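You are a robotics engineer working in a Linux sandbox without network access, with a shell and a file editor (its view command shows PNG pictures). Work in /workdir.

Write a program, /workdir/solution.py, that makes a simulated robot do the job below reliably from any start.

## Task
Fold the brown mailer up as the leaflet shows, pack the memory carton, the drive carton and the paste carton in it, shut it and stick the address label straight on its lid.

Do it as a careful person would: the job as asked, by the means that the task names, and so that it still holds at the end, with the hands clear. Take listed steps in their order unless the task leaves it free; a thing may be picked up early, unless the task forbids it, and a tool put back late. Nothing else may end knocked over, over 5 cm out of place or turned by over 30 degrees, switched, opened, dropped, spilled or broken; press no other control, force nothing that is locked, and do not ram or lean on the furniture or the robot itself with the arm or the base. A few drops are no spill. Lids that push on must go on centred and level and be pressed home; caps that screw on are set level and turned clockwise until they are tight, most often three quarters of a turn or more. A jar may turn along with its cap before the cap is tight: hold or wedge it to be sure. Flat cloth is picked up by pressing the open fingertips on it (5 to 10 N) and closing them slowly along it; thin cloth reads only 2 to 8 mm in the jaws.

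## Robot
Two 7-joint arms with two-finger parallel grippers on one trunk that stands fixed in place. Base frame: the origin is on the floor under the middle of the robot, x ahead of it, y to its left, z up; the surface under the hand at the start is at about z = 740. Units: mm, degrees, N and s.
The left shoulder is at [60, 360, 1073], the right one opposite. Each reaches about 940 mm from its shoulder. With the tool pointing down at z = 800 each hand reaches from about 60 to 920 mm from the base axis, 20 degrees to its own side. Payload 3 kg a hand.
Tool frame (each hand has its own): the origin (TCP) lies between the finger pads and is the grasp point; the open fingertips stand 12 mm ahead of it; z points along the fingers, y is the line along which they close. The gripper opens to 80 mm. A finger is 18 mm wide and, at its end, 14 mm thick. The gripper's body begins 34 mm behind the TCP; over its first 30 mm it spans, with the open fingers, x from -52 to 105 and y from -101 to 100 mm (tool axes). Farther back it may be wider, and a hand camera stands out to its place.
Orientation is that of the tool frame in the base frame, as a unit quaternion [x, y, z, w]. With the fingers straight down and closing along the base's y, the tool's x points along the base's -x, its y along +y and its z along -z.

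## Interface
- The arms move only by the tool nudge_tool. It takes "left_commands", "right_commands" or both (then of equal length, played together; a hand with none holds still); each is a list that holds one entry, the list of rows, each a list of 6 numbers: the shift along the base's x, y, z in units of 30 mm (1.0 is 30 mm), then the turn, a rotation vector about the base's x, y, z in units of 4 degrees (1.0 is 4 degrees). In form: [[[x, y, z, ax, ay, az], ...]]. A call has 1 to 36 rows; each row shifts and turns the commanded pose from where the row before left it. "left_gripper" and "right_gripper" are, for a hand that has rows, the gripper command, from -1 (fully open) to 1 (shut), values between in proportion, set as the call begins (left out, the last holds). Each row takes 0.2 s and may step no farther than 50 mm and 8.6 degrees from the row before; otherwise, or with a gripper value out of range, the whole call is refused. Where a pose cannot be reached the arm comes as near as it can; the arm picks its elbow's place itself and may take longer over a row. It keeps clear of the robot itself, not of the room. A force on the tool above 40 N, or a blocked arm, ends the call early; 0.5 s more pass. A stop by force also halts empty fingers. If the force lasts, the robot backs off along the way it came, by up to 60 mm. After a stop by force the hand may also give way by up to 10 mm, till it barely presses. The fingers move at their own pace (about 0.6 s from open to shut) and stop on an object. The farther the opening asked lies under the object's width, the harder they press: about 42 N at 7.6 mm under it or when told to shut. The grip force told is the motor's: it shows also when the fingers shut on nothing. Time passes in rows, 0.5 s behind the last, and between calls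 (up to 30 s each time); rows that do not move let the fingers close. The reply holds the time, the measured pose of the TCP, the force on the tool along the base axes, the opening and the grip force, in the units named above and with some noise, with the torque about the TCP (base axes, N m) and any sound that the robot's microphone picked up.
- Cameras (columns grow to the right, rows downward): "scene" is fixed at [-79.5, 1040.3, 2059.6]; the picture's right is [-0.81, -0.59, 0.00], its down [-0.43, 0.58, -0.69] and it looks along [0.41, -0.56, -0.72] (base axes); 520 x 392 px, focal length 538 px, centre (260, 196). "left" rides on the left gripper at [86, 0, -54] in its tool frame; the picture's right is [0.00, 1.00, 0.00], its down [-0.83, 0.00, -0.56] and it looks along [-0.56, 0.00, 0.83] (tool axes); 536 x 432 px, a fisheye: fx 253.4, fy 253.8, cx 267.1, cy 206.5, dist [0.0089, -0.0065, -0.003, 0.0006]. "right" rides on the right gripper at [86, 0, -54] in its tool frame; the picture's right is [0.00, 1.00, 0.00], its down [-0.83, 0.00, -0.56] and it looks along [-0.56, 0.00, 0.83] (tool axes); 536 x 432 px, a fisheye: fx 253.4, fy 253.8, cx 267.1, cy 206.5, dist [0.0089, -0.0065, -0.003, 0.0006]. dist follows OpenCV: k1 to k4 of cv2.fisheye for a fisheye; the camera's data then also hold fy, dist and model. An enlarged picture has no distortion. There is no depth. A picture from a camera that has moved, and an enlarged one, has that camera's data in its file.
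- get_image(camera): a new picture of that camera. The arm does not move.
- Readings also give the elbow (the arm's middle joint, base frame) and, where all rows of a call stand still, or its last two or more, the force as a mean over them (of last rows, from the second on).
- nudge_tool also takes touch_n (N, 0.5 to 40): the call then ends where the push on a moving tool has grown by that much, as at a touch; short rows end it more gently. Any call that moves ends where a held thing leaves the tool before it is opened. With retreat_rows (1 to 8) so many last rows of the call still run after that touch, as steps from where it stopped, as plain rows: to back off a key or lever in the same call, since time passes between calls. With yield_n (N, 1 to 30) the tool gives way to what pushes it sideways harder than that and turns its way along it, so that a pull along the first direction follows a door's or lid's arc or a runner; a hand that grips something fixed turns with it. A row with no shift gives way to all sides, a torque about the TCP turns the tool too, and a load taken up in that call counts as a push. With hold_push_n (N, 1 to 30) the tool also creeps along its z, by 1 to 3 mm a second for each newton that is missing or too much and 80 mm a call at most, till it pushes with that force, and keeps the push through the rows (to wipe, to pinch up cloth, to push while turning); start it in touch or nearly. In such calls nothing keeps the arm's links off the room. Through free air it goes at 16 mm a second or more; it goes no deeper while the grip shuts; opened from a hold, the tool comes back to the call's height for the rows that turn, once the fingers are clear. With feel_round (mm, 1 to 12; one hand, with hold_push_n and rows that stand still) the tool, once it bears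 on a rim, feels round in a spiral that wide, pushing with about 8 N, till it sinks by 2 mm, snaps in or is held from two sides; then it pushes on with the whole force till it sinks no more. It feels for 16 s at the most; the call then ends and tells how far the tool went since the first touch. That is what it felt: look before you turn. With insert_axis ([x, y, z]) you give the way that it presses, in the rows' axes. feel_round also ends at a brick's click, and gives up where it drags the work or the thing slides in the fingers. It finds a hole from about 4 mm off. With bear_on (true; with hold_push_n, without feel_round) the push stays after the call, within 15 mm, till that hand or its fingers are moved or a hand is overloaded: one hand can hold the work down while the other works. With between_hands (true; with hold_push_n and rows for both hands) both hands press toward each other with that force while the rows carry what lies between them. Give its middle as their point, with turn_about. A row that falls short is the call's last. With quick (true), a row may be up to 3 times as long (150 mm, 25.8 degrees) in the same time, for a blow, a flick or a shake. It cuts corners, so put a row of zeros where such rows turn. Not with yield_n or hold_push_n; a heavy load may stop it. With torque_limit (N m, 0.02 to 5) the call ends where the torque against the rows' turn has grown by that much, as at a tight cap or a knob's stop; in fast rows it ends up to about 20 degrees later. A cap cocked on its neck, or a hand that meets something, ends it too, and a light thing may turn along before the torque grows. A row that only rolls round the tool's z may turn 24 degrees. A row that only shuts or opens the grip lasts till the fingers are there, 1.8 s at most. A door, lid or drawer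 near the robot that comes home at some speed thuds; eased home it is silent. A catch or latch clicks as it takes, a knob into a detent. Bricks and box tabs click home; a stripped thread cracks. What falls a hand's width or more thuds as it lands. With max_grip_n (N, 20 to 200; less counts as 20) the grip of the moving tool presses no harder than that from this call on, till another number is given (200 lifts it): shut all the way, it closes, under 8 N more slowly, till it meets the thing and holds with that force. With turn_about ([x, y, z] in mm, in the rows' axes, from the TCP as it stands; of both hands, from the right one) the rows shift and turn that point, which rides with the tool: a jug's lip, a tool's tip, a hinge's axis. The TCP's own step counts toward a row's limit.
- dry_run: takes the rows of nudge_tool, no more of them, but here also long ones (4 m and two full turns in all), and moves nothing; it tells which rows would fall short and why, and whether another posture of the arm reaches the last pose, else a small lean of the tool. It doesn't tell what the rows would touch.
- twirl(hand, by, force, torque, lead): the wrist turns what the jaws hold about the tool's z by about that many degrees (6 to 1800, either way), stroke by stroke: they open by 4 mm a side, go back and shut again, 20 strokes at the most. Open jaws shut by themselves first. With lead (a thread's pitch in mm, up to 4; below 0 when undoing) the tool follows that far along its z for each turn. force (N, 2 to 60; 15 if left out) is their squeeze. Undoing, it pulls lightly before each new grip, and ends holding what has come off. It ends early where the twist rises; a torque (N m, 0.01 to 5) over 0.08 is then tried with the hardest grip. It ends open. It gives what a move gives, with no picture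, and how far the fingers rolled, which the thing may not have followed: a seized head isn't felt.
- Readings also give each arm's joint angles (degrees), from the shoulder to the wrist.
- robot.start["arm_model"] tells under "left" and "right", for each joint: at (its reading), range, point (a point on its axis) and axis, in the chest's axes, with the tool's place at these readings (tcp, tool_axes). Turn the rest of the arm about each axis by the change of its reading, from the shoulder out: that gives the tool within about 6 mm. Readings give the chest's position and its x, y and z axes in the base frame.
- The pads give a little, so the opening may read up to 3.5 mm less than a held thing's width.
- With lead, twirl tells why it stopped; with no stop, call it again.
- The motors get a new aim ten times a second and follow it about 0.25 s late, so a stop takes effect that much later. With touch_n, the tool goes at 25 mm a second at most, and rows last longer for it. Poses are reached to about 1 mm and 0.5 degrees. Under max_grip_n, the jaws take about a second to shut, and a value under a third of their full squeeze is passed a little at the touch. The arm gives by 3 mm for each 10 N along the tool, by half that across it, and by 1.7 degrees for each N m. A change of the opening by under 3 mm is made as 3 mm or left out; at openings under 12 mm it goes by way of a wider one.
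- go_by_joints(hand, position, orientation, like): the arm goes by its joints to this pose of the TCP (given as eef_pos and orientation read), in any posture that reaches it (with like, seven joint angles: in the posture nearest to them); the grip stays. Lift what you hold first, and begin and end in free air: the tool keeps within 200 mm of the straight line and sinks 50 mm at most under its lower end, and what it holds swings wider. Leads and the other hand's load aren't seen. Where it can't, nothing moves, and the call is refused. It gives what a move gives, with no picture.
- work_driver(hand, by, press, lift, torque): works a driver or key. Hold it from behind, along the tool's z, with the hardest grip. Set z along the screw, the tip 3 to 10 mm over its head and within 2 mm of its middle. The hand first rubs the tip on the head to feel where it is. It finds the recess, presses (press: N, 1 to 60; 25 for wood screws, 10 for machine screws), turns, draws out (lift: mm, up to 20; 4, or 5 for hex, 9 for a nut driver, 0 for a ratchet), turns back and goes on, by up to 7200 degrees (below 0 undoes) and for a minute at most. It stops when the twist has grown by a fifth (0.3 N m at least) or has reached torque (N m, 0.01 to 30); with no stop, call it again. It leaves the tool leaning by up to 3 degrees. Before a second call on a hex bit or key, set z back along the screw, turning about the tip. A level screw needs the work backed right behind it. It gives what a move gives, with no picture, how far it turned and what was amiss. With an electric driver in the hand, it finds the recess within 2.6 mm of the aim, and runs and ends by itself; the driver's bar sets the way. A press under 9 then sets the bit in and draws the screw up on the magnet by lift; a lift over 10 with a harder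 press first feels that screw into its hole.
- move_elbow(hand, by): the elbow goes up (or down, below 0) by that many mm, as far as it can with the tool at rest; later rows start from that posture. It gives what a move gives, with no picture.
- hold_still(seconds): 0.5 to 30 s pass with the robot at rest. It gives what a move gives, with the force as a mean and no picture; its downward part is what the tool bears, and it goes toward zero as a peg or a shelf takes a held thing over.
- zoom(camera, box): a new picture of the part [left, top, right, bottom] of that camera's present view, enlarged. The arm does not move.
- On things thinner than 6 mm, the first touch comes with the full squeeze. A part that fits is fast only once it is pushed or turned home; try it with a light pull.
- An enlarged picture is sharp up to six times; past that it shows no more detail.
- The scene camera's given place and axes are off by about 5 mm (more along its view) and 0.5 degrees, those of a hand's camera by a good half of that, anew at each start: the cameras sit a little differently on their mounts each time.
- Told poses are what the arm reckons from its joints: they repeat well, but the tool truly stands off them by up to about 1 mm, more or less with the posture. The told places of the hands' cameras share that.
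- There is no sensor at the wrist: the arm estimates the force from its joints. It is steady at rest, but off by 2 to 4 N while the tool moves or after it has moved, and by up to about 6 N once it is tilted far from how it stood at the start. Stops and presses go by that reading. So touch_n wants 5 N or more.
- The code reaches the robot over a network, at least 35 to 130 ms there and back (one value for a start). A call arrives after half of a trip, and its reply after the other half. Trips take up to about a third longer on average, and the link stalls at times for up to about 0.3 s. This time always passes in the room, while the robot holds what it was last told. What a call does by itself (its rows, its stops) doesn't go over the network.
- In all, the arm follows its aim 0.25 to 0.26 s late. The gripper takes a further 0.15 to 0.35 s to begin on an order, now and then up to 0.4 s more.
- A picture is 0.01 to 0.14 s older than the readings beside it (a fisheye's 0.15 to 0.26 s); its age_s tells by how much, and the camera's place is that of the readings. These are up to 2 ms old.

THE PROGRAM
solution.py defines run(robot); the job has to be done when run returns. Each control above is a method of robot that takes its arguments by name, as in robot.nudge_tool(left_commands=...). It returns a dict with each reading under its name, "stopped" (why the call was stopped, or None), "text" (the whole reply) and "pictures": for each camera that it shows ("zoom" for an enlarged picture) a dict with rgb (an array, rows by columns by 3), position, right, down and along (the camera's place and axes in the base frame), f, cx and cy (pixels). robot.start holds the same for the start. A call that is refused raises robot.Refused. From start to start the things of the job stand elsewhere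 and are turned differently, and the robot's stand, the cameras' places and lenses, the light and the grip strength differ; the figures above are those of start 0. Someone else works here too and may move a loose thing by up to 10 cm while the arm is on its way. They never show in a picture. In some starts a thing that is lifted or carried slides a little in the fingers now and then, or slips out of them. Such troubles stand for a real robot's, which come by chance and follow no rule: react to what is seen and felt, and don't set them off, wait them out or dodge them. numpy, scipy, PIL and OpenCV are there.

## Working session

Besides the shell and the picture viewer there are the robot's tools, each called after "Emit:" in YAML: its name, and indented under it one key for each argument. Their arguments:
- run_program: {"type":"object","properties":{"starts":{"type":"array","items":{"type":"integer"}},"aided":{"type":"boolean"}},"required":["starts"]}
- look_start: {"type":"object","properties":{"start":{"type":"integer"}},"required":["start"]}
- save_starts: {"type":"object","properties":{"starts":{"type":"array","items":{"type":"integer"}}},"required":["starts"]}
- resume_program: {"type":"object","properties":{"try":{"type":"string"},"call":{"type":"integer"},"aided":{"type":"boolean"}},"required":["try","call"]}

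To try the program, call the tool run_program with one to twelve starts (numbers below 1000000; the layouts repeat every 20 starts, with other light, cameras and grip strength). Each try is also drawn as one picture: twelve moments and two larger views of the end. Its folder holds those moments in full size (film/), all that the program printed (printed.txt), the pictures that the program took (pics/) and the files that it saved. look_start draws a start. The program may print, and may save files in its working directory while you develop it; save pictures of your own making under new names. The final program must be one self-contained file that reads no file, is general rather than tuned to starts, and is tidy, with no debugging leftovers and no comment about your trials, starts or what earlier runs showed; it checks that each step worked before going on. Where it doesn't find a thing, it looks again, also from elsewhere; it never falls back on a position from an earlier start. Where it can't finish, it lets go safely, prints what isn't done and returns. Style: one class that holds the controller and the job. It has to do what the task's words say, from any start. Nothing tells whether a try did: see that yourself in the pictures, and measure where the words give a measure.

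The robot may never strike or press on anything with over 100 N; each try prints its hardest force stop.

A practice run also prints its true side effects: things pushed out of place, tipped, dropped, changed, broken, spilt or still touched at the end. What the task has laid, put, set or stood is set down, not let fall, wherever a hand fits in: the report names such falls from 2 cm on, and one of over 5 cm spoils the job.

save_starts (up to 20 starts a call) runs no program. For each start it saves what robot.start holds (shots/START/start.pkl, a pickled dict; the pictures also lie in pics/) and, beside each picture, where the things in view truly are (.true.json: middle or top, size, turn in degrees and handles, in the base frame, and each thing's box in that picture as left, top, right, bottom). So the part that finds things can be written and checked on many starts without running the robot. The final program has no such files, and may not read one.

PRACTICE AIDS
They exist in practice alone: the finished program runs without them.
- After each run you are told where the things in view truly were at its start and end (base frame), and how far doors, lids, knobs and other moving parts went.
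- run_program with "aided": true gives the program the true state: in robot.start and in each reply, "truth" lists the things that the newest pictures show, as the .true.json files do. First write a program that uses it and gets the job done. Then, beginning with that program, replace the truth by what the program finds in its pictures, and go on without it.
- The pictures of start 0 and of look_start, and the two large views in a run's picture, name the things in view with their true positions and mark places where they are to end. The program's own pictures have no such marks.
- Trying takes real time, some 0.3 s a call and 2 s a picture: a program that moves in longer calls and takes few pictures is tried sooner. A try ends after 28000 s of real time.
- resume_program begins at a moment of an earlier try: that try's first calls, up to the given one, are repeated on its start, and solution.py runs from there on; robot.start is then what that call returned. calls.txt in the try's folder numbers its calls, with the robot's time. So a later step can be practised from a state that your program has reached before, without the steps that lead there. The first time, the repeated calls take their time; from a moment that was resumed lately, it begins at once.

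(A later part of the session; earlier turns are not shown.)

View /tmp/m_scene0.png

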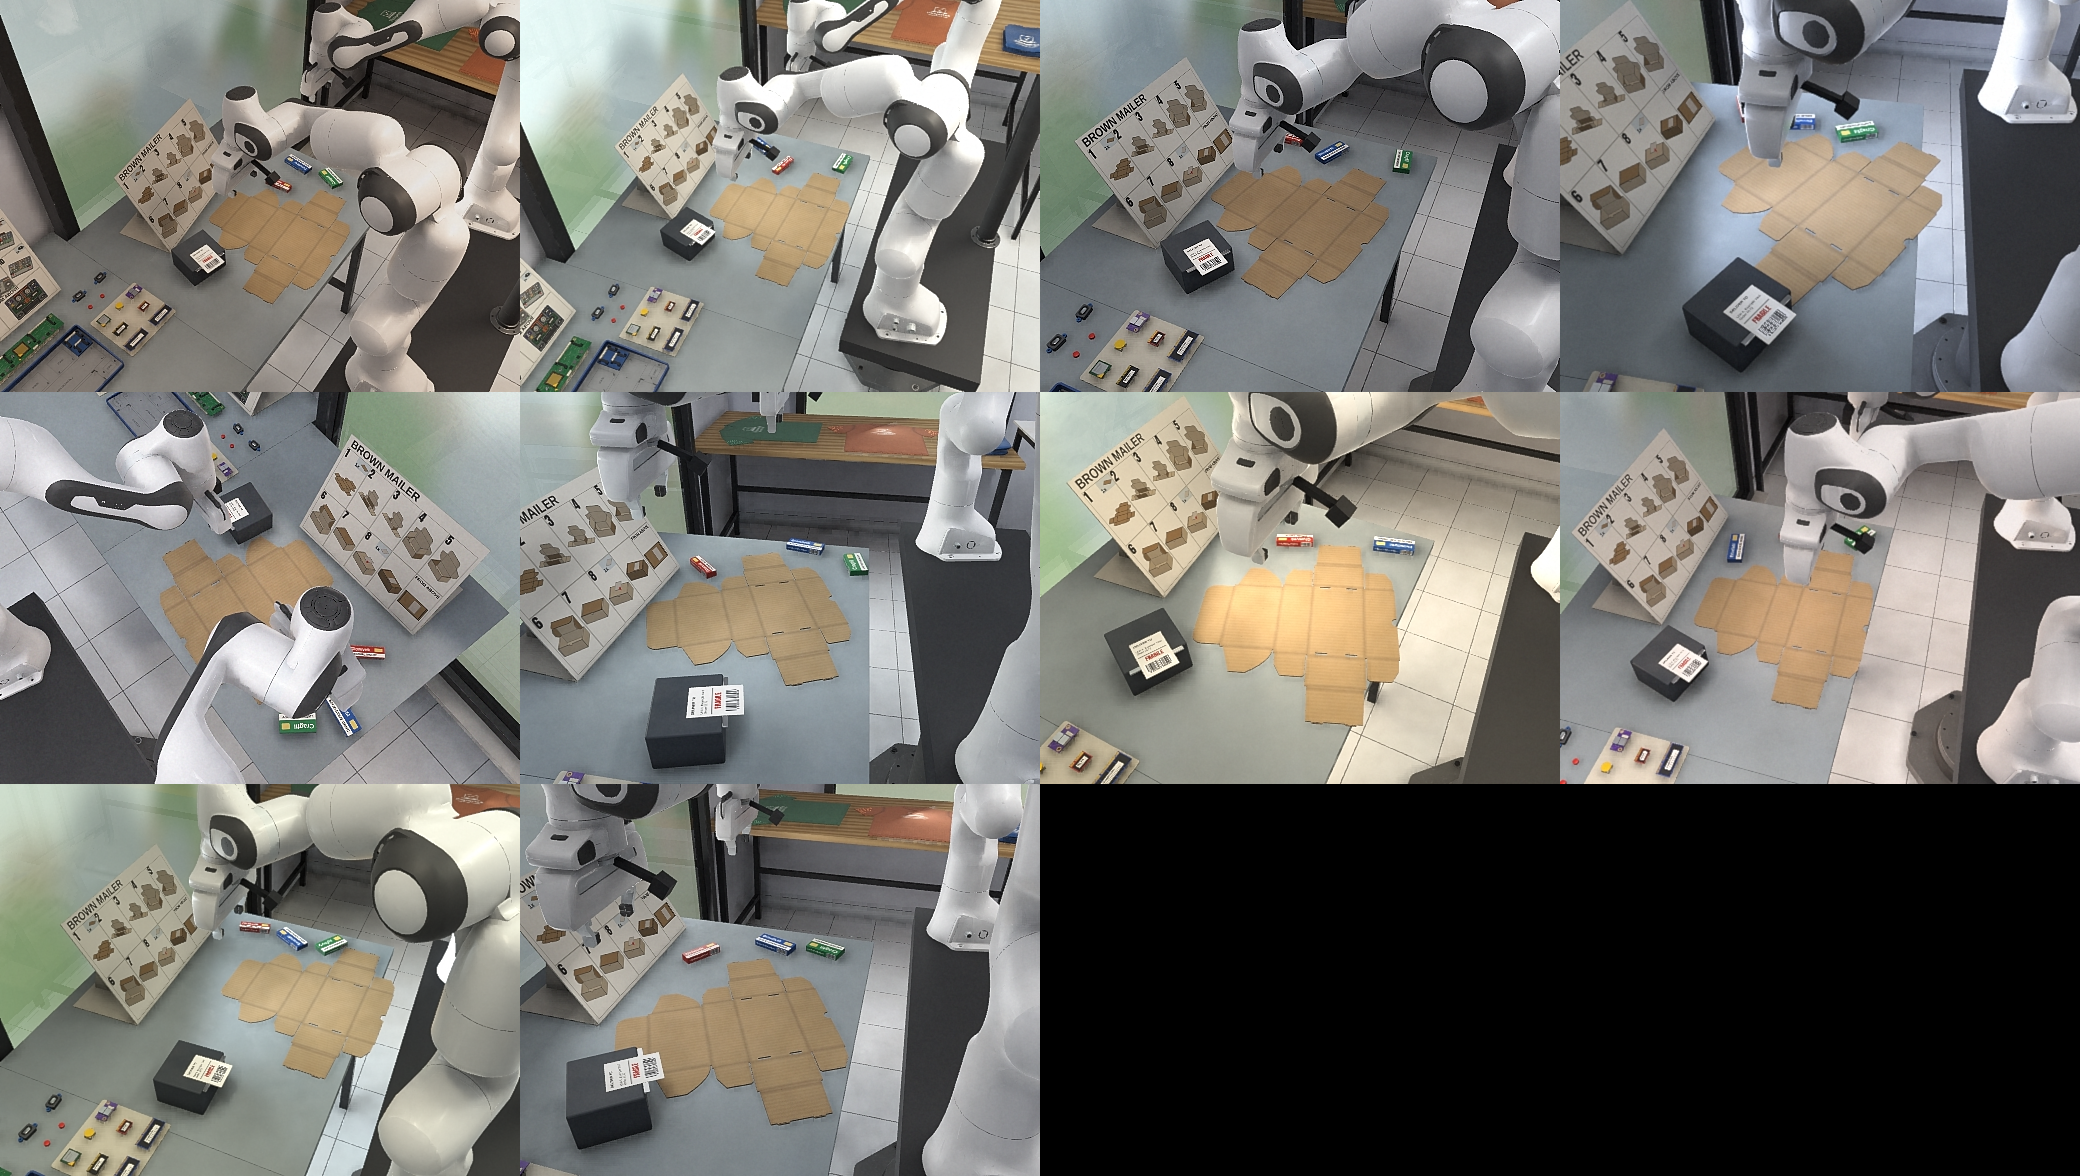

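View /tmp/m_scene1.png

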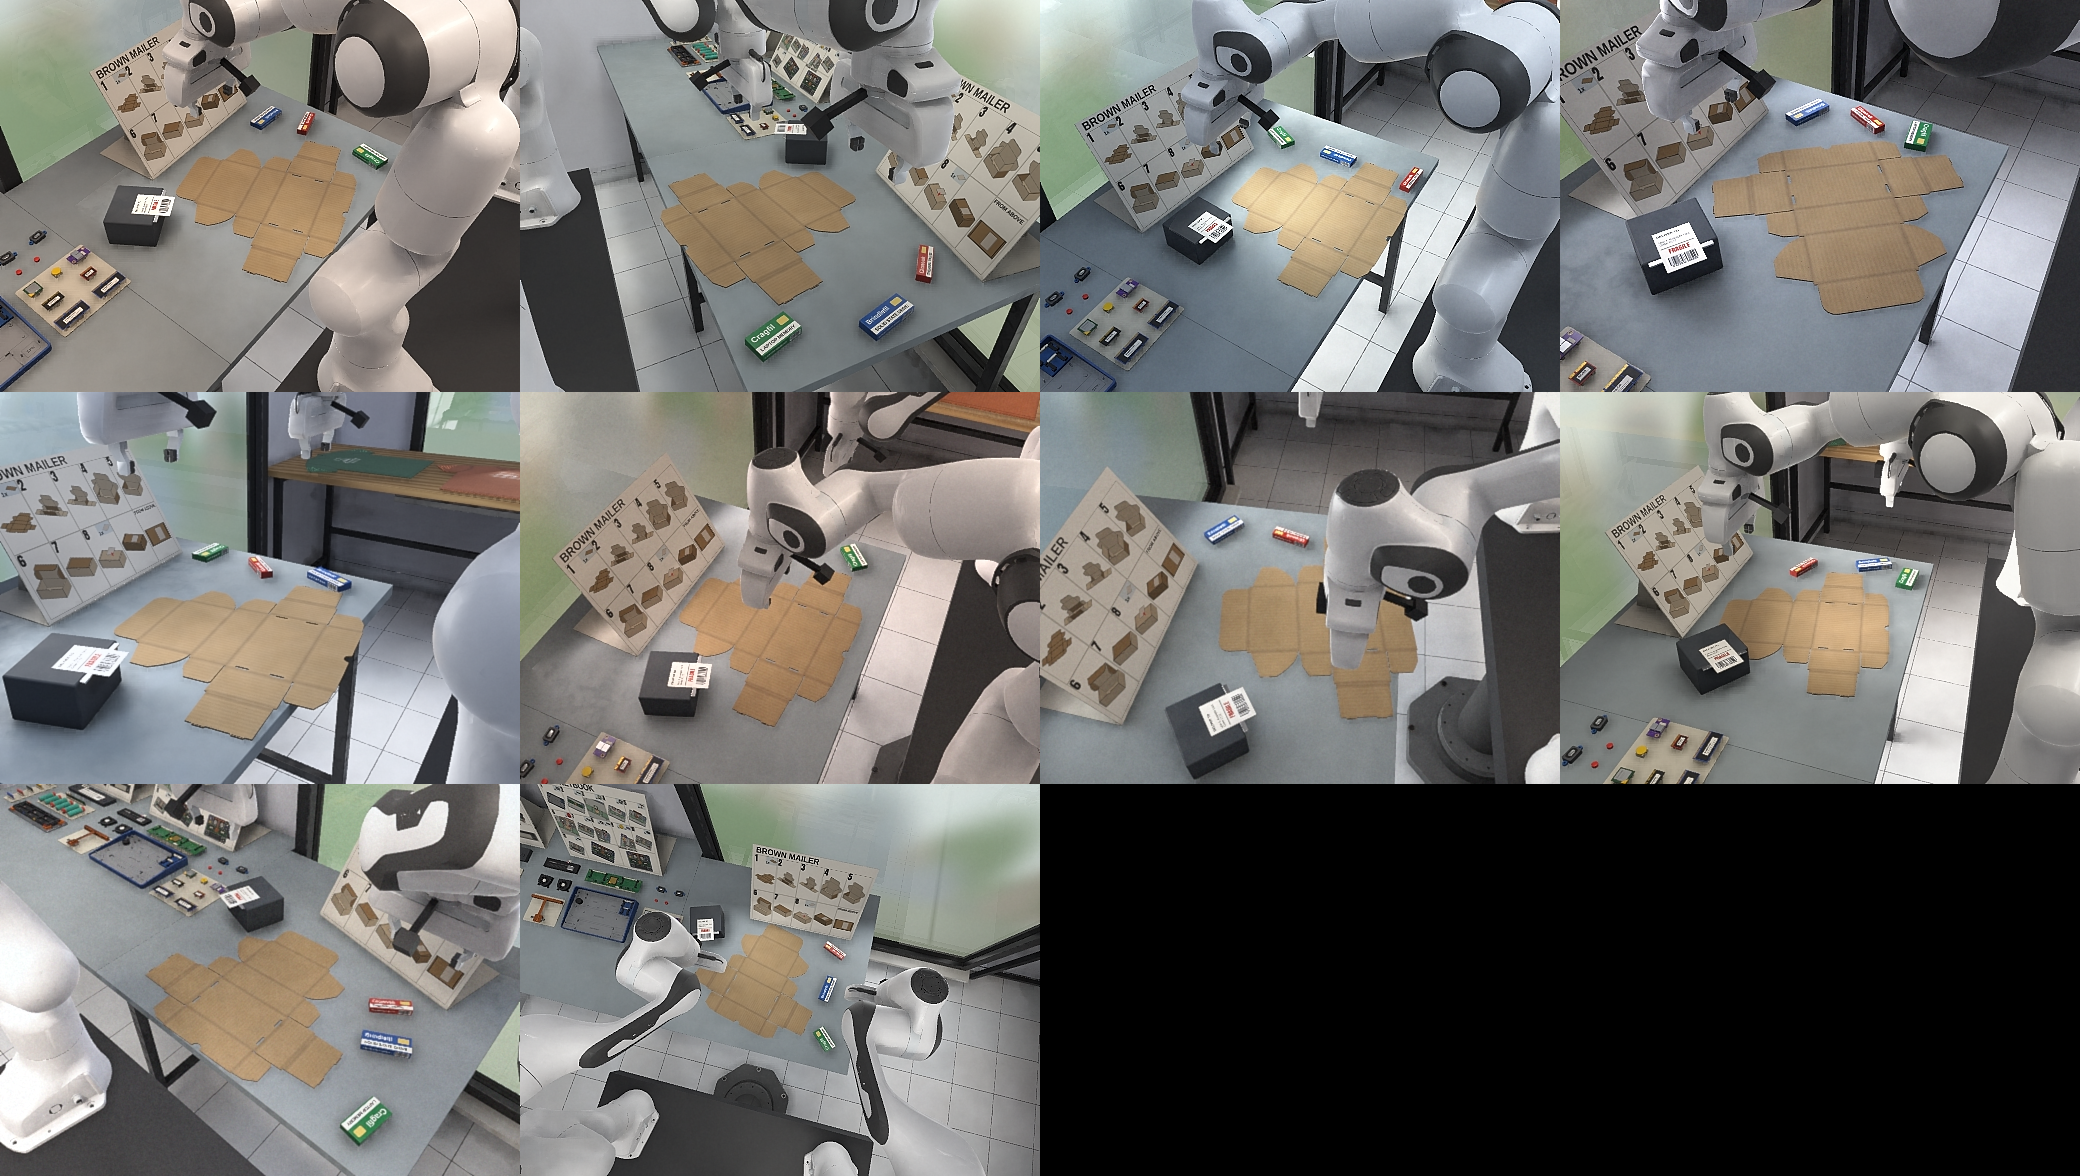

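```bash
cd /workdir; cat > solution.py <<'E'
import numpy as np
from PIL import Image
def run(robot):
    def save(r,n):
        for k,p in r['pictures'].items():
            Image.fromarray(np.asarray(p['rgb']).astype(np.uint8)).save(f'{n}_{k}.png')
            print(n,k,{a:b for a,b in p.items() if a!='rgb'}, np.asarray(p['rgb']).shape)
    print(robot.start.keys())
    print([a for a in dir(robot)])
    r=robot.nudge_tool(left_commands=[[[0,0.8,1,0,0,0]]*6], right_commands=[[[0,-0.8,1,0,0,0]]*6])
    print(r['text']); print(r.keys())
    save(r,'a')
    r=robot.get_image(camera='scene'); save(r,'b'); print(r['text'])
    r=robot.zoom(camera='scene',box=[0,40,180,200]); save(r,'c'); print(r['text'])
    r=robot.zoom(camera='scene',box=[0,80,90,160]); save(r,'d')
    r=robot.zoom(camera='scene',box=[80,60,170,140]); save(r,'e')
    r=robot.zoom(camera='scene',box=[10,140,100,220]); save(r,'f')
    r=robot.zoom(camera='scene',box=[90,110,180,190]); save(r,'g')
    r=robot.zoom(camera='scene',box=[100,180,380,360]); save(r,'h')
    r=robot.zoom(camera='scene',box=[0,230,140,345]); save(r,'i')
E
```

```text
(no output)
```

Emit:
run_program:
  starts: [14]
  aided: true

```text
start 14: the program ran to its end; ended at 3 s after 9 calls; force stops 0; side effects: none; picture: runs/002_start14/film.png
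truly, at the start (base frame, mm): brown mailer middle [451.0, 35.0, 741.0], turned -82.0 degrees; memory carton middle [798.0, -246.0, 748.0], turned 85.0 degrees; brown mailer inside top [455.0, 36.0, 743.0], turned -82.0 degrees; drive carton middle [484.0, -247.0, 748.0], turned 158.0 degrees; paste carton middle [646.0, -228.0, 748.0], turned -40.0 degrees; address label middle [600.0, 312.0, 815.0], turned -72.0 degrees; brown mailer right inner wall middle [481.0, -169.0, 741.0], turned to 0.0 degrees (shut 90.0, open 0.0); brown mailer left lid wing middle [613.0, 172.0, 741.0], turned to 0.0 degrees (shut 90.0, open 0.0); brown mailer left back ear middle [522.0, 167.0, 741.0], turned to 0.0 degrees (shut 90.0, open 0.0); label feeder middle [639.0, 325.0, 777.0], turned -72.0 degrees; brown mailer right wall top middle [475.0, -133.0, 741.0], turned to 0.0 degrees (shut 90.0, open 0.0); brown mailer lid middle [629.0, 61.0, 741.0], turned to -0.0 degrees (shut 90.0, open 0.0); brown mailer back wall middle [541.0, 48.0, 741.0], turned to -0.0 degrees (shut 90.0, open 0.0); brown mailer tuck flap middle [713.0, 73.0, 741.0], turned to -0.0 degrees (shut 90.0, open 0.0); brown mailer right outer wall middle [470.0, -96.0, 741.0], turned to -0.0 degrees (shut 90.0, open 0.0); brown mailer left outer wall middle [432.0, 166.0, 741.0], turned to -0.0 degrees (shut 90.0, open 0.0)
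truly, at the end (base frame, mm): brown mailer middle [451.0, 35.0, 741.0], turned -82.0 degrees; memory carton middle [798.0, -246.0, 748.0], turned 85.0 degrees; brown mailer inside top [455.0, 36.0, 743.0], turned -82.0 degrees; drive carton middle [484.0, -247.0, 748.0], turned 158.0 degrees; paste carton middle [646.0, -228.0, 748.0], turned -40.0 degrees; address label middle [600.0, 312.0, 815.0], turned -72.0 degrees
truly, parts that move: brown mailer right inner wall turns from 90 (shut) to 0 (open) degrees: 0 at the start, 0 to 0 on the way, 0 at the end; brown mailer left lid wing turns from 90 (shut) to 0 (open) degrees: 0 at the start, 0 to 0 on the way, 0 at the end; brown mailer left back ear turns from 90 (shut) to 0 (open) degrees: 0 at the start, 0 to 0 on the way, 0 at the end; brown mailer right wall top turns from 90 (shut) to 0 (open) degrees: 0 at the start, 0 to 0 on the way, 0 at the end; brown mailer lid turns from 90 (shut) to 0 (open) degrees: -0 at the start, -0 to -0 on the way, -0 at the end; brown mailer back wall turns from 90 (shut) to 0 (open) degrees: -0 at the start, -0 to -0 on the way, -0 at the end; brown mailer tuck flap turns from 90 (shut) to 0 (open) degrees: -0 at the start, -0 to -0 on the way, -0 at the end; brown mailer right outer wall turns from 90 (shut) to 0 (open) degrees: -0 at the start, -0 to -0 on the way, -0 at the end
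rque', 'left_grip_width', 'left_finger_force', 'left_joint angles', 'left_elbow', 'right_eef_pos', 'right_orientation', 'right_contact_force', 'right_wrist_torque', 'right_grip_width', 'right_finger_force', 'right_joint angles', 'right_elbow', "left joints allow a turn about the tool's z of", "right joints allow a turn about the tool's z of", 'chest position', 'chest axes', 'truth', 'pictures'])
b scene {'position': array([  79. ,  736.6, 1223.8]), 'right': array([-0.8575, -0.5145,  0.    ]), 'down': array([-0.2197,  0.3661, -0.9043]), 'along': array([ 0.4653, -0.7754, -0.4269]), 'f': 527.9, 'cx': 260.0, 'cy': 196.0, 'age_s': 0.038} (392, 520, 3)
taken
c zoom {'position': array([  79. ,  736.6, 1223.8]), 'right': array([-0.8575, -0.5145,  0.    ]), 'down': array([-0.2197,  0.3661, -0.9043]), 'along': array([ 0.4653, -0.7754, -0.4269]), 'f': 1293.4, 'cx': 637.0, 'cy': 382.2, 'age_s': 0.027} (392, 520, 3)
2.45 times; it has an f, cx and cy of its own
d zoom {'position': array([  79. ,  736.6, 1223.8]), 'right': array([-0.8575, -0.5145,  0.    ]), 'down': array([-0.2197,  0.3661, -0.9043]), 'along': array([ 0.4653, -0.7754, -0.4269]), 'f': 2586.8, 'cx': 1274.0, 'cy': 568.4, 'age_s': 0.036} (392, 520, 3)
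e zoom {'position': array([  79. ,  736.6, 1223.8]), 'right': array([-0.8575, -0.5145,  0.    ]), 'down': array([-0.2197,  0.3661, -0.9043]), 'along': array([ 0.4653, -0.7754, -0.4269]), 'f': 2586.8, 'cx': 921.5, 'cy': 666.4, 'age_s': 0.034} (392, 520, 3)
f zoom {'position': array([  79. ,  736.6, 1223.8]), 'right': array([-0.8575, -0.5145,  0.    ]), 'down': array([-0.2197,  0.3661, -0.9043]), 'along': array([ 0.4653, -0.7754, -0.4269]), 'f': 2586.8, 'cx': 1264.5, 'cy': 274.4, 'age_s': 0.023} (392, 520, 3)
g zoom {'position': array([  79. ,  736.6, 1223.8]), 'right': array([-0.8575, -0.5145,  0.    ]), 'down': array([-0.2197,  0.3661, -0.9043]), 'along': array([ 0.4653, -0.7754, -0.4269]), 'f': 2586.8, 'cx': 872.5, 'cy': 421.4, 'age_s': 0.023} (392, 520, 3)
h zoom {'position': array([  79. ,  736.6, 1223.8]), 'right': array([-0.8575, -0.5145,  0.    ]), 'down': array([-0.2197,  0.3661, -0.9043]), 'along': array([ 0.4653, -0.7754, -0.4269]), 'f': 980.4, 'cx': 297.1, 'cy': 58.6, 'age_s': 0.022} (392, 520, 3)
i zoom {'position': array([  79. ,  736.6, 1223.8]), 'right': array([-0.8575, -0.5145,  0.    ]), 'down': array([-0.2197,  0.3661, -0.9043]), 'along': array([ 0.4653, -0.7754, -0.4269]), 'f': 1799.5, 'cx': 886.3, 'cy': -115.9, 'age_s': 0.031} (392, 520, 3)
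```

```bash
cd /workdir; ls -R runs | head -60; head -c 3500 runs/002_start14/printed.txt; cat runs/002_start14/calls.txt; python3 - <<'E'
from PIL import Image
import glob
d='/workdir/runs/002_start14/'
f=lambda n: glob.glob(d+'**/'+n+'_zoom.png',recursive=True)[0]
M=Image.new('RGB',(520*3,392*2))
for i,n in enumerate('defghi'):
    M.paste(Image.open(f(n)),((i%3)*520,(i//3)*392))
M.save('/tmp/z.png')
E
```

```text
runs:
002_start14

runs/002_start14:
b_scene.png
c_zoom.png
calls.txt
d_zoom.png
e_zoom.png
f_zoom.png
film
film.png
g_zoom.png
h_zoom.png
i_zoom.png
pics
printed.txt
solution.py

runs/002_start14/film:
00_0s.png
01_0s.png
02_0s.png
03_2s.png
04_2s.png
05_2s.png
06_2s.png
07_2s.png
08_2s.png
09_3s.png
10_3s.png
11_3s.png

runs/002_start14/pics:
000_left.json
000_left.png
000_right.json
000_right.png
000_scene.json
000_scene.png
002_scene.json
002_scene.png
003_zoom.json
003_zoom.png
004_zoom.json
004_zoom.png
005_zoom.json
005_zoom.png
006_zoom.json
006_zoom.png
007_zoom.json
007_zoom.png
008_zoom.json
008_zoom.png
009_zoom.json
009_zoom.png
dict_keys(['stopped', 'text', 'time', 'left_eef_pos', 'left_orientation', 'left_contact_force', 'left_wrist_torque', 'left_grip_width', 'left_finger_force', 'left_joint angles', 'left_elbow', 'right_eef_pos', 'right_orientation', 'right_contact_force', 'right_wrist_torque', 'right_grip_width', 'right_finger_force', 'right_joint angles', 'right_elbow', 'chest position', 'chest axes', 'truth', 'pictures', 'arm_model'])
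['Refused', '__class__', '__delattr__', '__dict__', '__dir__', '__doc__', '__eq__', '__firstlineno__', '__format__', '__ge__', '__getattr__', '__getattribute__', '__getstate__', '__gt__', '__hash__', '__init__', '__init_subclass__', '__le__', '__lt__', '__module__', '__ne__', '__new__', '__reduce__', '__reduce_ex__', '__repr__', '__setattr__', '__sizeof__', '__static_attributes__', '__str__', '__subclasshook__', '__weakref__', '_answer', '_n', 'start']
time: 1.8
left_eef_pos: [594.2, 307.9, 1247.2]
left_orientation: [0.0, 1.0, -0.001, -0.001]
left_contact_force: [-2.2, 2.4, -1.0]
left_wrist_torque: [-0.47, -0.17, 0.01]
left_grip_width: 80.1
left_finger_force: 0.1
left_joint angles: [5.5, -3.9, 0.0, 97.2, 0.1, 86.8, 5.5]
left_elbow: [120.0, 353.8, 1394.0]
right_eef_pos: [560.9, -463.9, 1188.4]
right_orientation: [-0.001, 1.0, 0.001, 0.0]
right_contact_force: [0.9, 0.6, -0.3]
right_wrist_torque: [-0.09, 0.0, -0.09]
right_grip_width: 80.1
right_finger_force: 0.0
right_joint angles: [-4.2, -9.4, -7.0, 111.8, -1.0, 77.5, -11.0]
right_elbow: [89.0, -372.1, 1397.9]
left joints allow a turn about the tool's z of: [210.0, -110.0]
right joints allow a turn about the tool's z of: [130.0, -200.0]
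chest position: [0.3, -0.0, 1072.9]
chest axes: [[1.0, 0.0, -0.0002], [0.0, 1.0, -0.0001], [0.0002, 0.0001, 1.0]]
dict_keys(['stopped', 'text', 'time', 'left_eef_pos', 'left_orientation', 'left_contact_force', 'left_wrist_torque', 'left_grip_width', 'left_finger_force', 'left_joint angles', 'left_elbow', 'right_eef_pos', 'right_orientation', 'right_contact_force', 'right_wrist_torque', 'right_grip_width', 'right_finger_force', 'right_joint angles', 'right_elbow', "left joints allow a turn about the tool's z of", "right joints allow a turn about the tool's z of", 'chest position', 'chest axes', 'truth', 'pictures'])
b scene {'position': array([  79. ,  736.6, 1223.8]), 'right': array([-0.8575, -0.5145,  0.    ]), 'down': array([-0.2197,  0.3661, -0.9043]), 'along': array([ 0.4653, -0.7754, -0.4269]), 'f': 527.9, 'cx': 260.0, 'cy': 196.0, 'age_s': 0.038} (392, 520, 3)
taken
c zoom {'position': array([  79. ,  736.6, 1223.8]), 'right': array([-0.8575, -0.5145,  0.    ]), 'down': array([-0.2197,  0.3661, -0.9043]), 'along': array([ 0.4653, -0.7754, -0.4269]), 'f': 1293.4, 'cx': 637.0, 'cy': 382.2, 'age_s': 0.027} (392, 520, 3)
2.45 times; it has an f, cx and cy of its own
d zoom {'position': array([  79. ,  736.6, 1223.8]), 'right': array([-0.8575, -0.5145,  0.    ]), 'down': array([-0.2197,  0.3661, -0.9043]), 'along': array([ 0.4653, -0.7754, -0.4269]), 'f': 2586.8, 'cx': 1274.0, 'cy': 568.4, 'age_s': 0.036} (392, 520, 3)
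e zoom {'position': array([  79. ,  736.6, 1223.8]), 'right': array([-0.8575, -0.5145,  0.    ]), 'down': array([-0.2197,  0.3661, -0.9043]), 'along': array([ 0.4653, -0.7754, -0.4269]), 'f': 2586.8, 'cx': 921.5, 'cy': 666.4, 'age_s': 0.034} (392, 520, 3)
f zoom {'position': array([  79. ,  736.6, 1223.8]), 'right': array([-0.8575, -0.5145,  0.    ]), 'down': array([-0.2197,  0.3661, -0.9043]), 'along': array([ 0.4653, -0.7754,1 1.8 s nudge_tool
2 1.8 s get_image
3 2.0 s zoom
4 2.2 s zoom
5 2.5 s zoom
6 2.7 s zoom
7 2.9 s zoom
8 3.1 s zoom
9 3.3 s zoom
```

View /tmp/z.png

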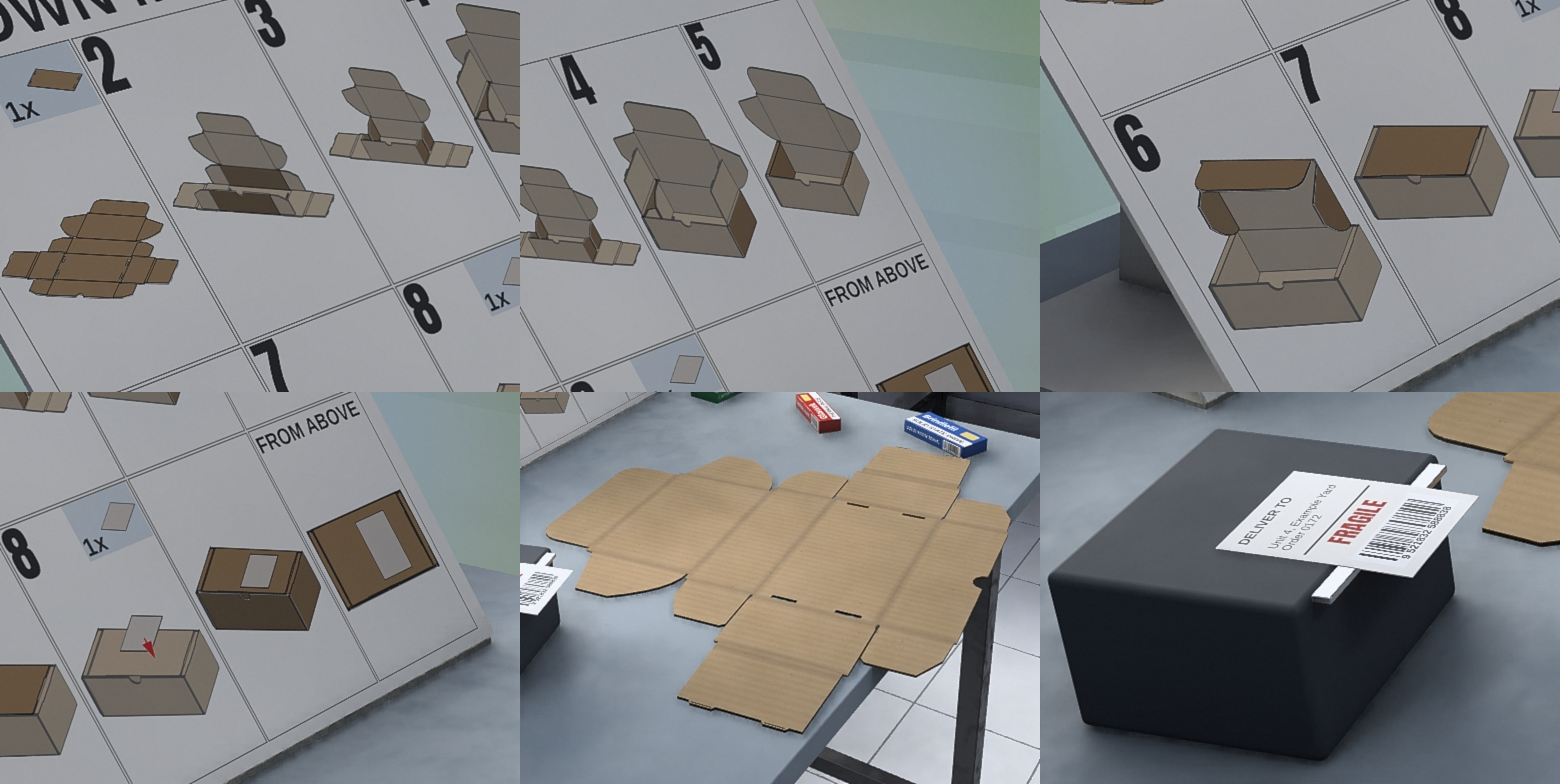

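```bash
cd /workdir; python3 - <<'E'
import json,glob,collections
import numpy as np
A=collections.defaultdict(lambda: collections.defaultdict(list))
for s in range(20):
    T={}
    for c in ['scene','left','right']:
        d=json.load(open(f'shots/{s}/pics/000_{c}.true.json'))
        for t in d['things']: T[t['name']]=t
    m=T['brown mailer']; c=np.array(m['centre']); a=np.radians(m['yaw']+90)
    R=np.array([[np.cos(a),np.sin(a),0],[-np.sin(a),np.cos(a),0],[0,0,1]])
    for n,t in T.items():
        if 'mailer' in n:
            for k in ['centre','pivot','top']:
                if k in t: A[n][k].append(R@(np.array(t[k])-c))
            if 'handles' in t: A[n]['h'].append(R@(np.array(t['handles'][0])-c))
            if 'axis' in t: A[n]['axis'].append(R@np.array(t['axis']))
        if n=='leaflet': print(t)
for n in sorted(A):
    print(n,{k:(np.round(np.mean(v,0),1).tolist(),len(v)) for k,v in A[n].items()})
import pickle
for s in range(20):
    st=pickle.load(open(f'shots/{s}/start.pkl','rb'))
    print(s,st['left_eef_pos'],st['left_orientation'],st['right_eef_pos'],st['chest position'],st['arm_model']['left']['point'][0],st['pictures']['scene']['position'],st['pictures']['left']['f'])
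E
```

```text
{'name': 'leaflet', 'centre': [859.0, 75.0, 873.0], 'size': [420.0, 193.0, 265.0], 'yaw': -96.0, 'tilt': 0, 'foot_top_z': [740.0, 1005.0], 'box': [313, 220, 512, 391]}
brown mailer {'centre': ([0.0, 0.0, 0.0], 20)}
brown mailer back wall {'centre': ([90.6, -0.1, 0.0], 15), 'pivot': ([56.5, -0.1, 0.0], 15), 'axis': ([0.0, -1.0, 0.0], 15)}
brown mailer front wall {'centre': ([-90.3, -0.3, 0.0], 8), 'pivot': ([-56.5, -0.4, 0.0], 8), 'axis': ([-0.0, 1.0, 0.0], 8)}
brown mailer inside {'top': ([4.0, -0.0, 2.0], 20)}
brown mailer left back ear {'centre': ([88.9, 120.0, 0.0], 19), 'pivot': ([91.0, 94.8, 0.0], 19), 'h': ([84.9, 139.5, 0.0], 19), 'axis': ([1.0, 0.0, 0.0], 19)}
brown mailer left front ear {'centre': ([-89.4, 119.8, 0.0], 10), 'pivot': ([-91.5, 94.5, 0.0], 10), 'h': ([-85.6, 139.0, 0.0], 10), 'axis': ([1.0, 0.0, 0.0], 10)}
brown mailer left inner wall {'centre': ([-0.5, 206.5, 0.0], 16), 'pivot': ([-0.4, 173.1, 0.0], 16), 'h': ([-0.6, 232.3, 0.0], 16), 'axis': ([1.0, 0.0, 0.0], 16)}
brown mailer left lid wing {'centre': ([179.1, 112.4, 0.0], 17), 'pivot': ([177.5, 87.3, 0.0], 17), 'h': ([189.9, 138.3, 0.0], 17), 'axis': ([1.0, 0.0, 0.0], 17)}
brown mailer left outer wall {'centre': ([-0.3, 132.2, 0.0], 16), 'pivot': ([-0.3, 98.0, 0.0], 16), 'axis': ([1.0, 0.0, 0.0], 16)}
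brown mailer left wall top {'centre': ([-0.4, 169.8, 0.0], 16), 'pivot': ([-0.5, 166.2, 0.0], 16), 'axis': ([1.0, 0.0, 0.0], 16)}
brown mailer lid {'centre': ([179.5, 0.1, 0.0], 13), 'pivot': ([124.5, -0.1, 0.0], 13), 'axis': ([0.0, -1.0, 0.0], 13)}
brown mailer right back ear {'centre': ([89.2, -119.7, 0.0], 5), 'pivot': ([91.3, -94.6, 0.0], 5), 'h': ([85.5, -139.1, 0.0], 5), 'axis': ([-1.0, -0.0, 0.0], 5)}
brown mailer right front ear {'centre': ([-89.4, -120.0, 0.0], 3), 'pivot': ([-91.7, -95.0, 0.0], 3), 'h': ([-85.9, -139.5, 0.0], 3), 'axis': ([-1.0, -0.0, 0.0], 3)}
brown mailer right inner wall {'centre': ([0.3, -206.9, 0.0], 15), 'pivot': ([0.0, -173.2, 0.0], 15), 'h': ([0.1, -232.5, 0.0], 15), 'axis': ([-1.0, -0.0, 0.0], 15)}
brown mailer right lid wing {'centre': ([179.5, -111.7, 0.0], 4), 'pivot': ([178.4, -86.1, 0.0], 4), 'h': ([190.5, -137.2, 0.0], 4), 'axis': ([-1.0, -0.0, 0.0], 4)}
brown mailer right outer wall {'centre': ([0.0, -132.6, 0.0], 8), 'pivot': ([0.0, -98.3, 0.0], 8), 'axis': ([-1.0, -0.0, 0.0], 8)}
brown mailer right wall top {'centre': ([0.0, -169.9, 0.0], 12), 'pivot': ([0.1, -166.4, 0.0], 12), 'axis': ([-1.0, -0.0, 0.0], 12)}
brown mailer tuck flap {'centre': ([264.9, 0.7, 0.0], 6), 'pivot': ([234.1, 0.5, 0.0], 6), 'h': ([287.2, 0.7, 0.0], 6), 'axis': ([0.0, -1.0, 0.0], 6)}
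0 [550.2, 254.7, 1072.2] [-0.001, 1.0, 0.0, 0.0] [615.5, -239.7, 1054.3] [0.2, -0.0, 1073.0] [60.0, 360.0, 0.0] [ -79.5 1040.3 2059.6] 253.4
1 [524.3, 268.8, 1060.4] [-0.001, 1.0, -0.001, 0.0] [516.9, -207.0, 1033.3] [0.1, 0.0, 1073.1] [60.0, 360.0, 0.0] [  55.7 1229.8 2014. ] 253.4
2 [582.6, 137.3, 996.0] [0.0, 1.0, 0.0, 0.001] [560.9, -391.0, 1046.4] [0.1, -0.2, 1073.0] [60.0, 360.0, 0.0] [ 169.   911.5 1648. ] 253.4
3 [487.4, 186.3, 985.2] [0.001, 1.0, 0.0, 0.0] [609.8, -184.8, 1018.5] [0.2, -0.1, 1073.0] [60.0, 360.0, 0.0] [ 334.4  798.3 1459.1] 253.4
4 [580.9, 272.6, 1002.9] [0.0, 1.0, 0.0, 0.0] [522.9, -170.1, 1085.1] [-0.1, 0.1, 1073.1] [60.0, 360.0, 0.0] [ 293.  -336.1 2026.3] 253.4
5 [653.5, 156.8, 1049.6] [-0.002, 1.0, 0.0, -0.001] [516.4, -278.2, 1075.6] [-0.1, 0.1, 1073.0] [60.0, 360.0, 0.0] [ 330.   816.3 1340.3] 253.4
6 [513.3, 160.5, 1084.6] [0.0, 1.0, 0.0, 0.0] [604.3, -336.2, 1059.5] [-0.2, -0.0, 1073.0] [60.0, 360.0, 0.0] [ 256.8  596.7 1491.6] 253.4
7 [513.4, 250.1, 1077.8] [0.0, 1.0, 0.0, 0.0] [506.4, -180.4, 1061.0] [0.1, 0.1, 1073.0] [60.0, 360.0, 0.0] [ 330.3  925.8 1782. ] 253.4
8 [530.2, 93.9, 1081.8] [0.0, 1.0, 0.0, 0.0] [365.9, -372.4, 1072.6] [0.1, 0.0, 1073.1] [60.0, 360.0, 0.0] [ 116.5  885.6 1682.3] 253.4
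9 [616.8, 297.6, 1030.7] [0.0, 1.0, 0.0, 0.0] [603.7, -230.0, 978.1] [0.2, -0.0, 1072.9] [60.0, 360.0, 0.0] [ 224.1  824.  1349.1] 253.4
10 [520.0, 212.1, 1079.6] [-0.001, 1.0, 0.0, 0.0] [608.7, -318.6, 1061.9] [-0.0, 0.1, 1072.9] [60.0, 360.0, 0.0] [ -88.2  838.6 1658.1] 253.4
11 [493.9, 168.5, 984.9] [0.0, 1.0, 0.0, 0.0] [526.6, -231.3, 1060.4] [0.0, -0.2, 1073.0] [60.0, 360.0, 0.0] [ 192.  -649.5 1351.9] 253.4
12 [589.8, 312.3, 1083.0] [0.0, 1.0, 0.0, 0.0] [651.8, -159.7, 1047.5] [0.1, -0.0, 1072.9] [60.0, 360.0, 0.0] [  35.2  970.6 1714.9] 253.4
13 [679.0, 127.6, 989.8] [0.0, 1.0, 0.0, 0.0] [487.4, -266.7, 1009.5] [-0.1, 0.2, 1073.0] [60.0, 360.0, 0.0] [ 216.8  622.  1407.3] 253.4
14 [594.2, 163.9, 1067.5] [0.0, 1.0, 0.0, -0.001] [560.7, -319.3, 1008.6] [0.1, -0.1, 1072.9] [60.0, 360.0, 0.0] [  79.   736.6 1223.8] 253.4
15 [488.3, 181.4, 1040.3] [0.0, 1.0, 0.0, 0.0] [514.7, -291.8, 982.1] [0.2, -0.1, 1073.2] [60.0, 360.0, 0.0] [ 210.   806.  1789.7] 253.4
16 [474.5, 248.9, 991.8] [0.0, 1.0, 0.001, 0.0] [598.2, -239.6, 1060.8] [-0.0, 0.1, 1073.0] [60.0, 360.0, 0.0] [ 483.8  671.7 1619.8] 253.4
17 [657.1, 132.4, 1051.0] [0.0, 1.0, 0.0, 0.0] [430.4, -314.9, 984.9] [0.1, -0.1, 1072.9] [60.0, 360.0, 0.0] [ 220.4  975.  1559. ] 253.4
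18 [519.7, 406.1, 1064.6] [-0.001, 1.0, 0.0, 0.0] [479.0, -76.0, 1049.8] [0.0, 0.3, 1073.0] [60.0, 360.0, 0.0] [ -61.5 -226.7 1486.7] 253.4
19 [586.0, 206.3, 1009.5] [-0.001, 1.0, 0.0, 0.0] [591.9, -329.3, 1028.1] [-0.2, -0.2, 1073.1] [60.0, 360.0, 0.0] [ 444.1  -89.8 1779.4] 253.4
```

```bash
mkdir -p /workdir/dev; cd /workdir/dev; cat > lib.py <<'E'
import numpy as np, json, pickle
from PIL import Image
from scipy.spatial.transform import Rotation as Rot, Slerp
np.set_printoptions(precision=1, suppress=True, linewidth=200)
L,Rr='left','right'
def V(*a): return np.array(a,float)
def unit(v): v=np.asarray(v,float); return v/np.linalg.norm(v)
def rot(axis,deg): return Rot.from_rotvec(unit(axis)*np.radians(deg)).as_matrix()
X,Y,Z=np.eye(3)
DOWN=np.array([[-1,0,0],[0,1,0],[0,0,-1.]])
def frame(z,x):
    z=unit(z); x=unit(np.asarray(x,float)-z*np.dot(x,z)); return np.column_stack([x,np.cross(z,x),z])
class Dev:
    def __init__(s,robot):
        s.robot=robot; s.r=robot.start; s.T={}; s.n=0
        s.upd(robot.start)
        s.cmd={h:s.pose(h) for h in (L,Rr)}
    def upd(s,r):
        if 'left_eef_pos' in r: s.r=r
        t=r.get('truth')
        if t:
            for x in (t['things'] if isinstance(t,dict) else t): s.T[x['name'].replace('brown mailer ','')]=x
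            s.last=[x['name'].replace('brown mailer ','') for x in (t['things'] if isinstance(t,dict) else t)]
        return r
    def pose(s,h): return np.array(s.r[h+'_eef_pos'],float), Rot.from_quat(s.r[h+'_orientation']).as_matrix()
    def F(s,h): return np.array(s.r[h+'_contact_force'])
    def ang(s):
        ab=lambda n:''.join(w[0] for w in n.split()).upper()
        m=s.T['brown mailer']
        return ' '.join(f"{ab(n)}={s.T[n]['now']:.0f}" for n in sorted(s.last) if 'now' in s.T[n])+f" | M {m['centre']} {m['yaw']} t{m['tilt']}"
    def log(s,tag=''):
        print(f"[{s.robot._n if False else s.n}] {tag} t={s.r['time']}", *[f"{h[0]} {s.pose(h)[0]} F{s.F(h)} w{s.r[h+'_grip_width']}" for h in (L,Rr)], s.r['stopped'] or '')
        if s.T: print('      ',s.ang())
    def path(s,left=None,right=None,step=25,turn=6,grip=None,tag='',**kw):
        """lists of (p,R) waypoints, equal length for both hands"""
        W={h:w for h,w in ((L,left),(Rr,right)) if w is not None}
        n=len(next(iter(W.values())))
        rows={h:[] for h in W}; cur={h:s.pose(h) for h in W}
        for i in range(n):
            d={h:(W[h][i][0]-cur[h][0],Rot.from_matrix(W[h][i][1]@cur[h][1].T).as_rotvec(degrees=True)) for h in W}
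            k=max(1,*[int(np.ceil(max(np.linalg.norm(a)/step,np.linalg.norm(b)/turn)-1e-6)) for a,b in d.values()])
            for h in W:
                rows[h]+=[list(d[h][0]/k/30)+list(d[h][1]/k/4)]*k; cur[h]=W[h][i]
        N=len(next(iter(rows.values())))
        for i in range(0,N,36):
            a={h+'_commands':[rows[h][i:i+36]] for h in W}
            for h,g in (grip or {}).items(): a[h+'_gripper']=float(np.clip(1-g/40,-1,1))
            s.upd(s.robot.nudge_tool(**a,**kw)); s.n+=1
            if s.r['stopped']: break
        if tag: s.log(tag)
        return s.r
    def go(s,left=None,right=None,**kw):
        return s.path([left] if left is not None else None,[right] if right is not None else None,**kw)
    def pic(s,cam,name=None,box=None):
        r=s.robot.zoom(camera=cam,box=[float(b) for b in box]) if box is not None else s.robot.get_image(camera=cam)
        s.n+=1; s.upd(r); p=next(iter(r['pictures'].values()))
        if name:
            Image.fromarray(np.asarray(p['rgb']).astype(np.uint8)).save(name+'.png'); pickle.dump(p,open(name+'.pkl','wb'))
        return p
    def scene_zoom(s,P,half,name):
        c=s.robot.start['pictures'].get('scene') or s.scene
        d=np.array(P)-c['position']; z=d@c['along']; u=c['cx']+c['f']*(d@c['right'])/z; v=c['cy']+c['f']*(d@c['down'])/z; w=c['f']*half/z
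        return s.pic('scene',name,[max(0,u-w),max(0,v-w*.75),min(520,u+w),min(392,v+w*.75)])
    def mailer(s):
        m=s.T['brown mailer']; s.O=V(m['centre'][0],m['centre'][1],740); s.M=rot(Z,m['yaw']+90)
    def P(s,u,v,z): return s.O+s.M@V(u,v,z)
E
cat > mk.sh <<'E'
#!/bin/bash
cd /workdir/dev; cat lib.py $1 > ../solution.py
E
chmod +x mk.sh
cat > e1.py <<'E'
def run(robot):
    d=Dev(robot); d.mailer(); print(robot.start['truth'].__class__)
    Rl=rot(Y,34)@DOWN
    def look(h,P,R,dist):
        al=R@V(-.56,0,.83); return (P-al*dist-R@V(86,0,-54),R)
    d.go(left=look(L,d.P(90,0,0),Rl,400),tag='look')
    print(d.r['text']); print(d.last)
    d.pic(L,'top')
    print(d.last)
    for i,b in enumerate([[130,70,270,200],[265,70,405,200],[130,190,270,320],[265,190,405,320],[100,60,436,360]]):
        d.pic(L,f'top{i}',b)
    d.go(left=(V(640,100,1000),rot(Y,-25)@DOWN),tag='leaf')
    d.pic(L,'leaf')
    for i,b in enumerate([[130,70,270,200],[265,70,405,200],[130,170,270,300],[265,170,405,300],[100,60,436,360]]):
        d.pic(L,f'leaf{i}',b)
    d.go(left=(V(500,250,1000),DOWN),right=(V(500,50,950),rot(Z,90)@DOWN),tag='fing')
    d.scene_zoom(V(500,250,1030),130,'g0')
    d.scene_zoom(V(500,50,980),130,'g1')
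    d.go(left=(V(500,250,1000),DOWN),right=(V(500,50,950),rot(Z,90)@DOWN),tag='fing',grip={L:0,Rr:0})
    d.robot.hold_still(seconds=1)
    d.scene_zoom(V(500,250,1030),130,'g2')
    d.scene_zoom(V(500,50,980),130,'g3')
    d.scene_zoom(V(500,250,1010),50,'g4')
    d.scene_zoom(V(500,50,960),50,'g5')
E
./mk.sh e1.py
```

```text
(no output)
```

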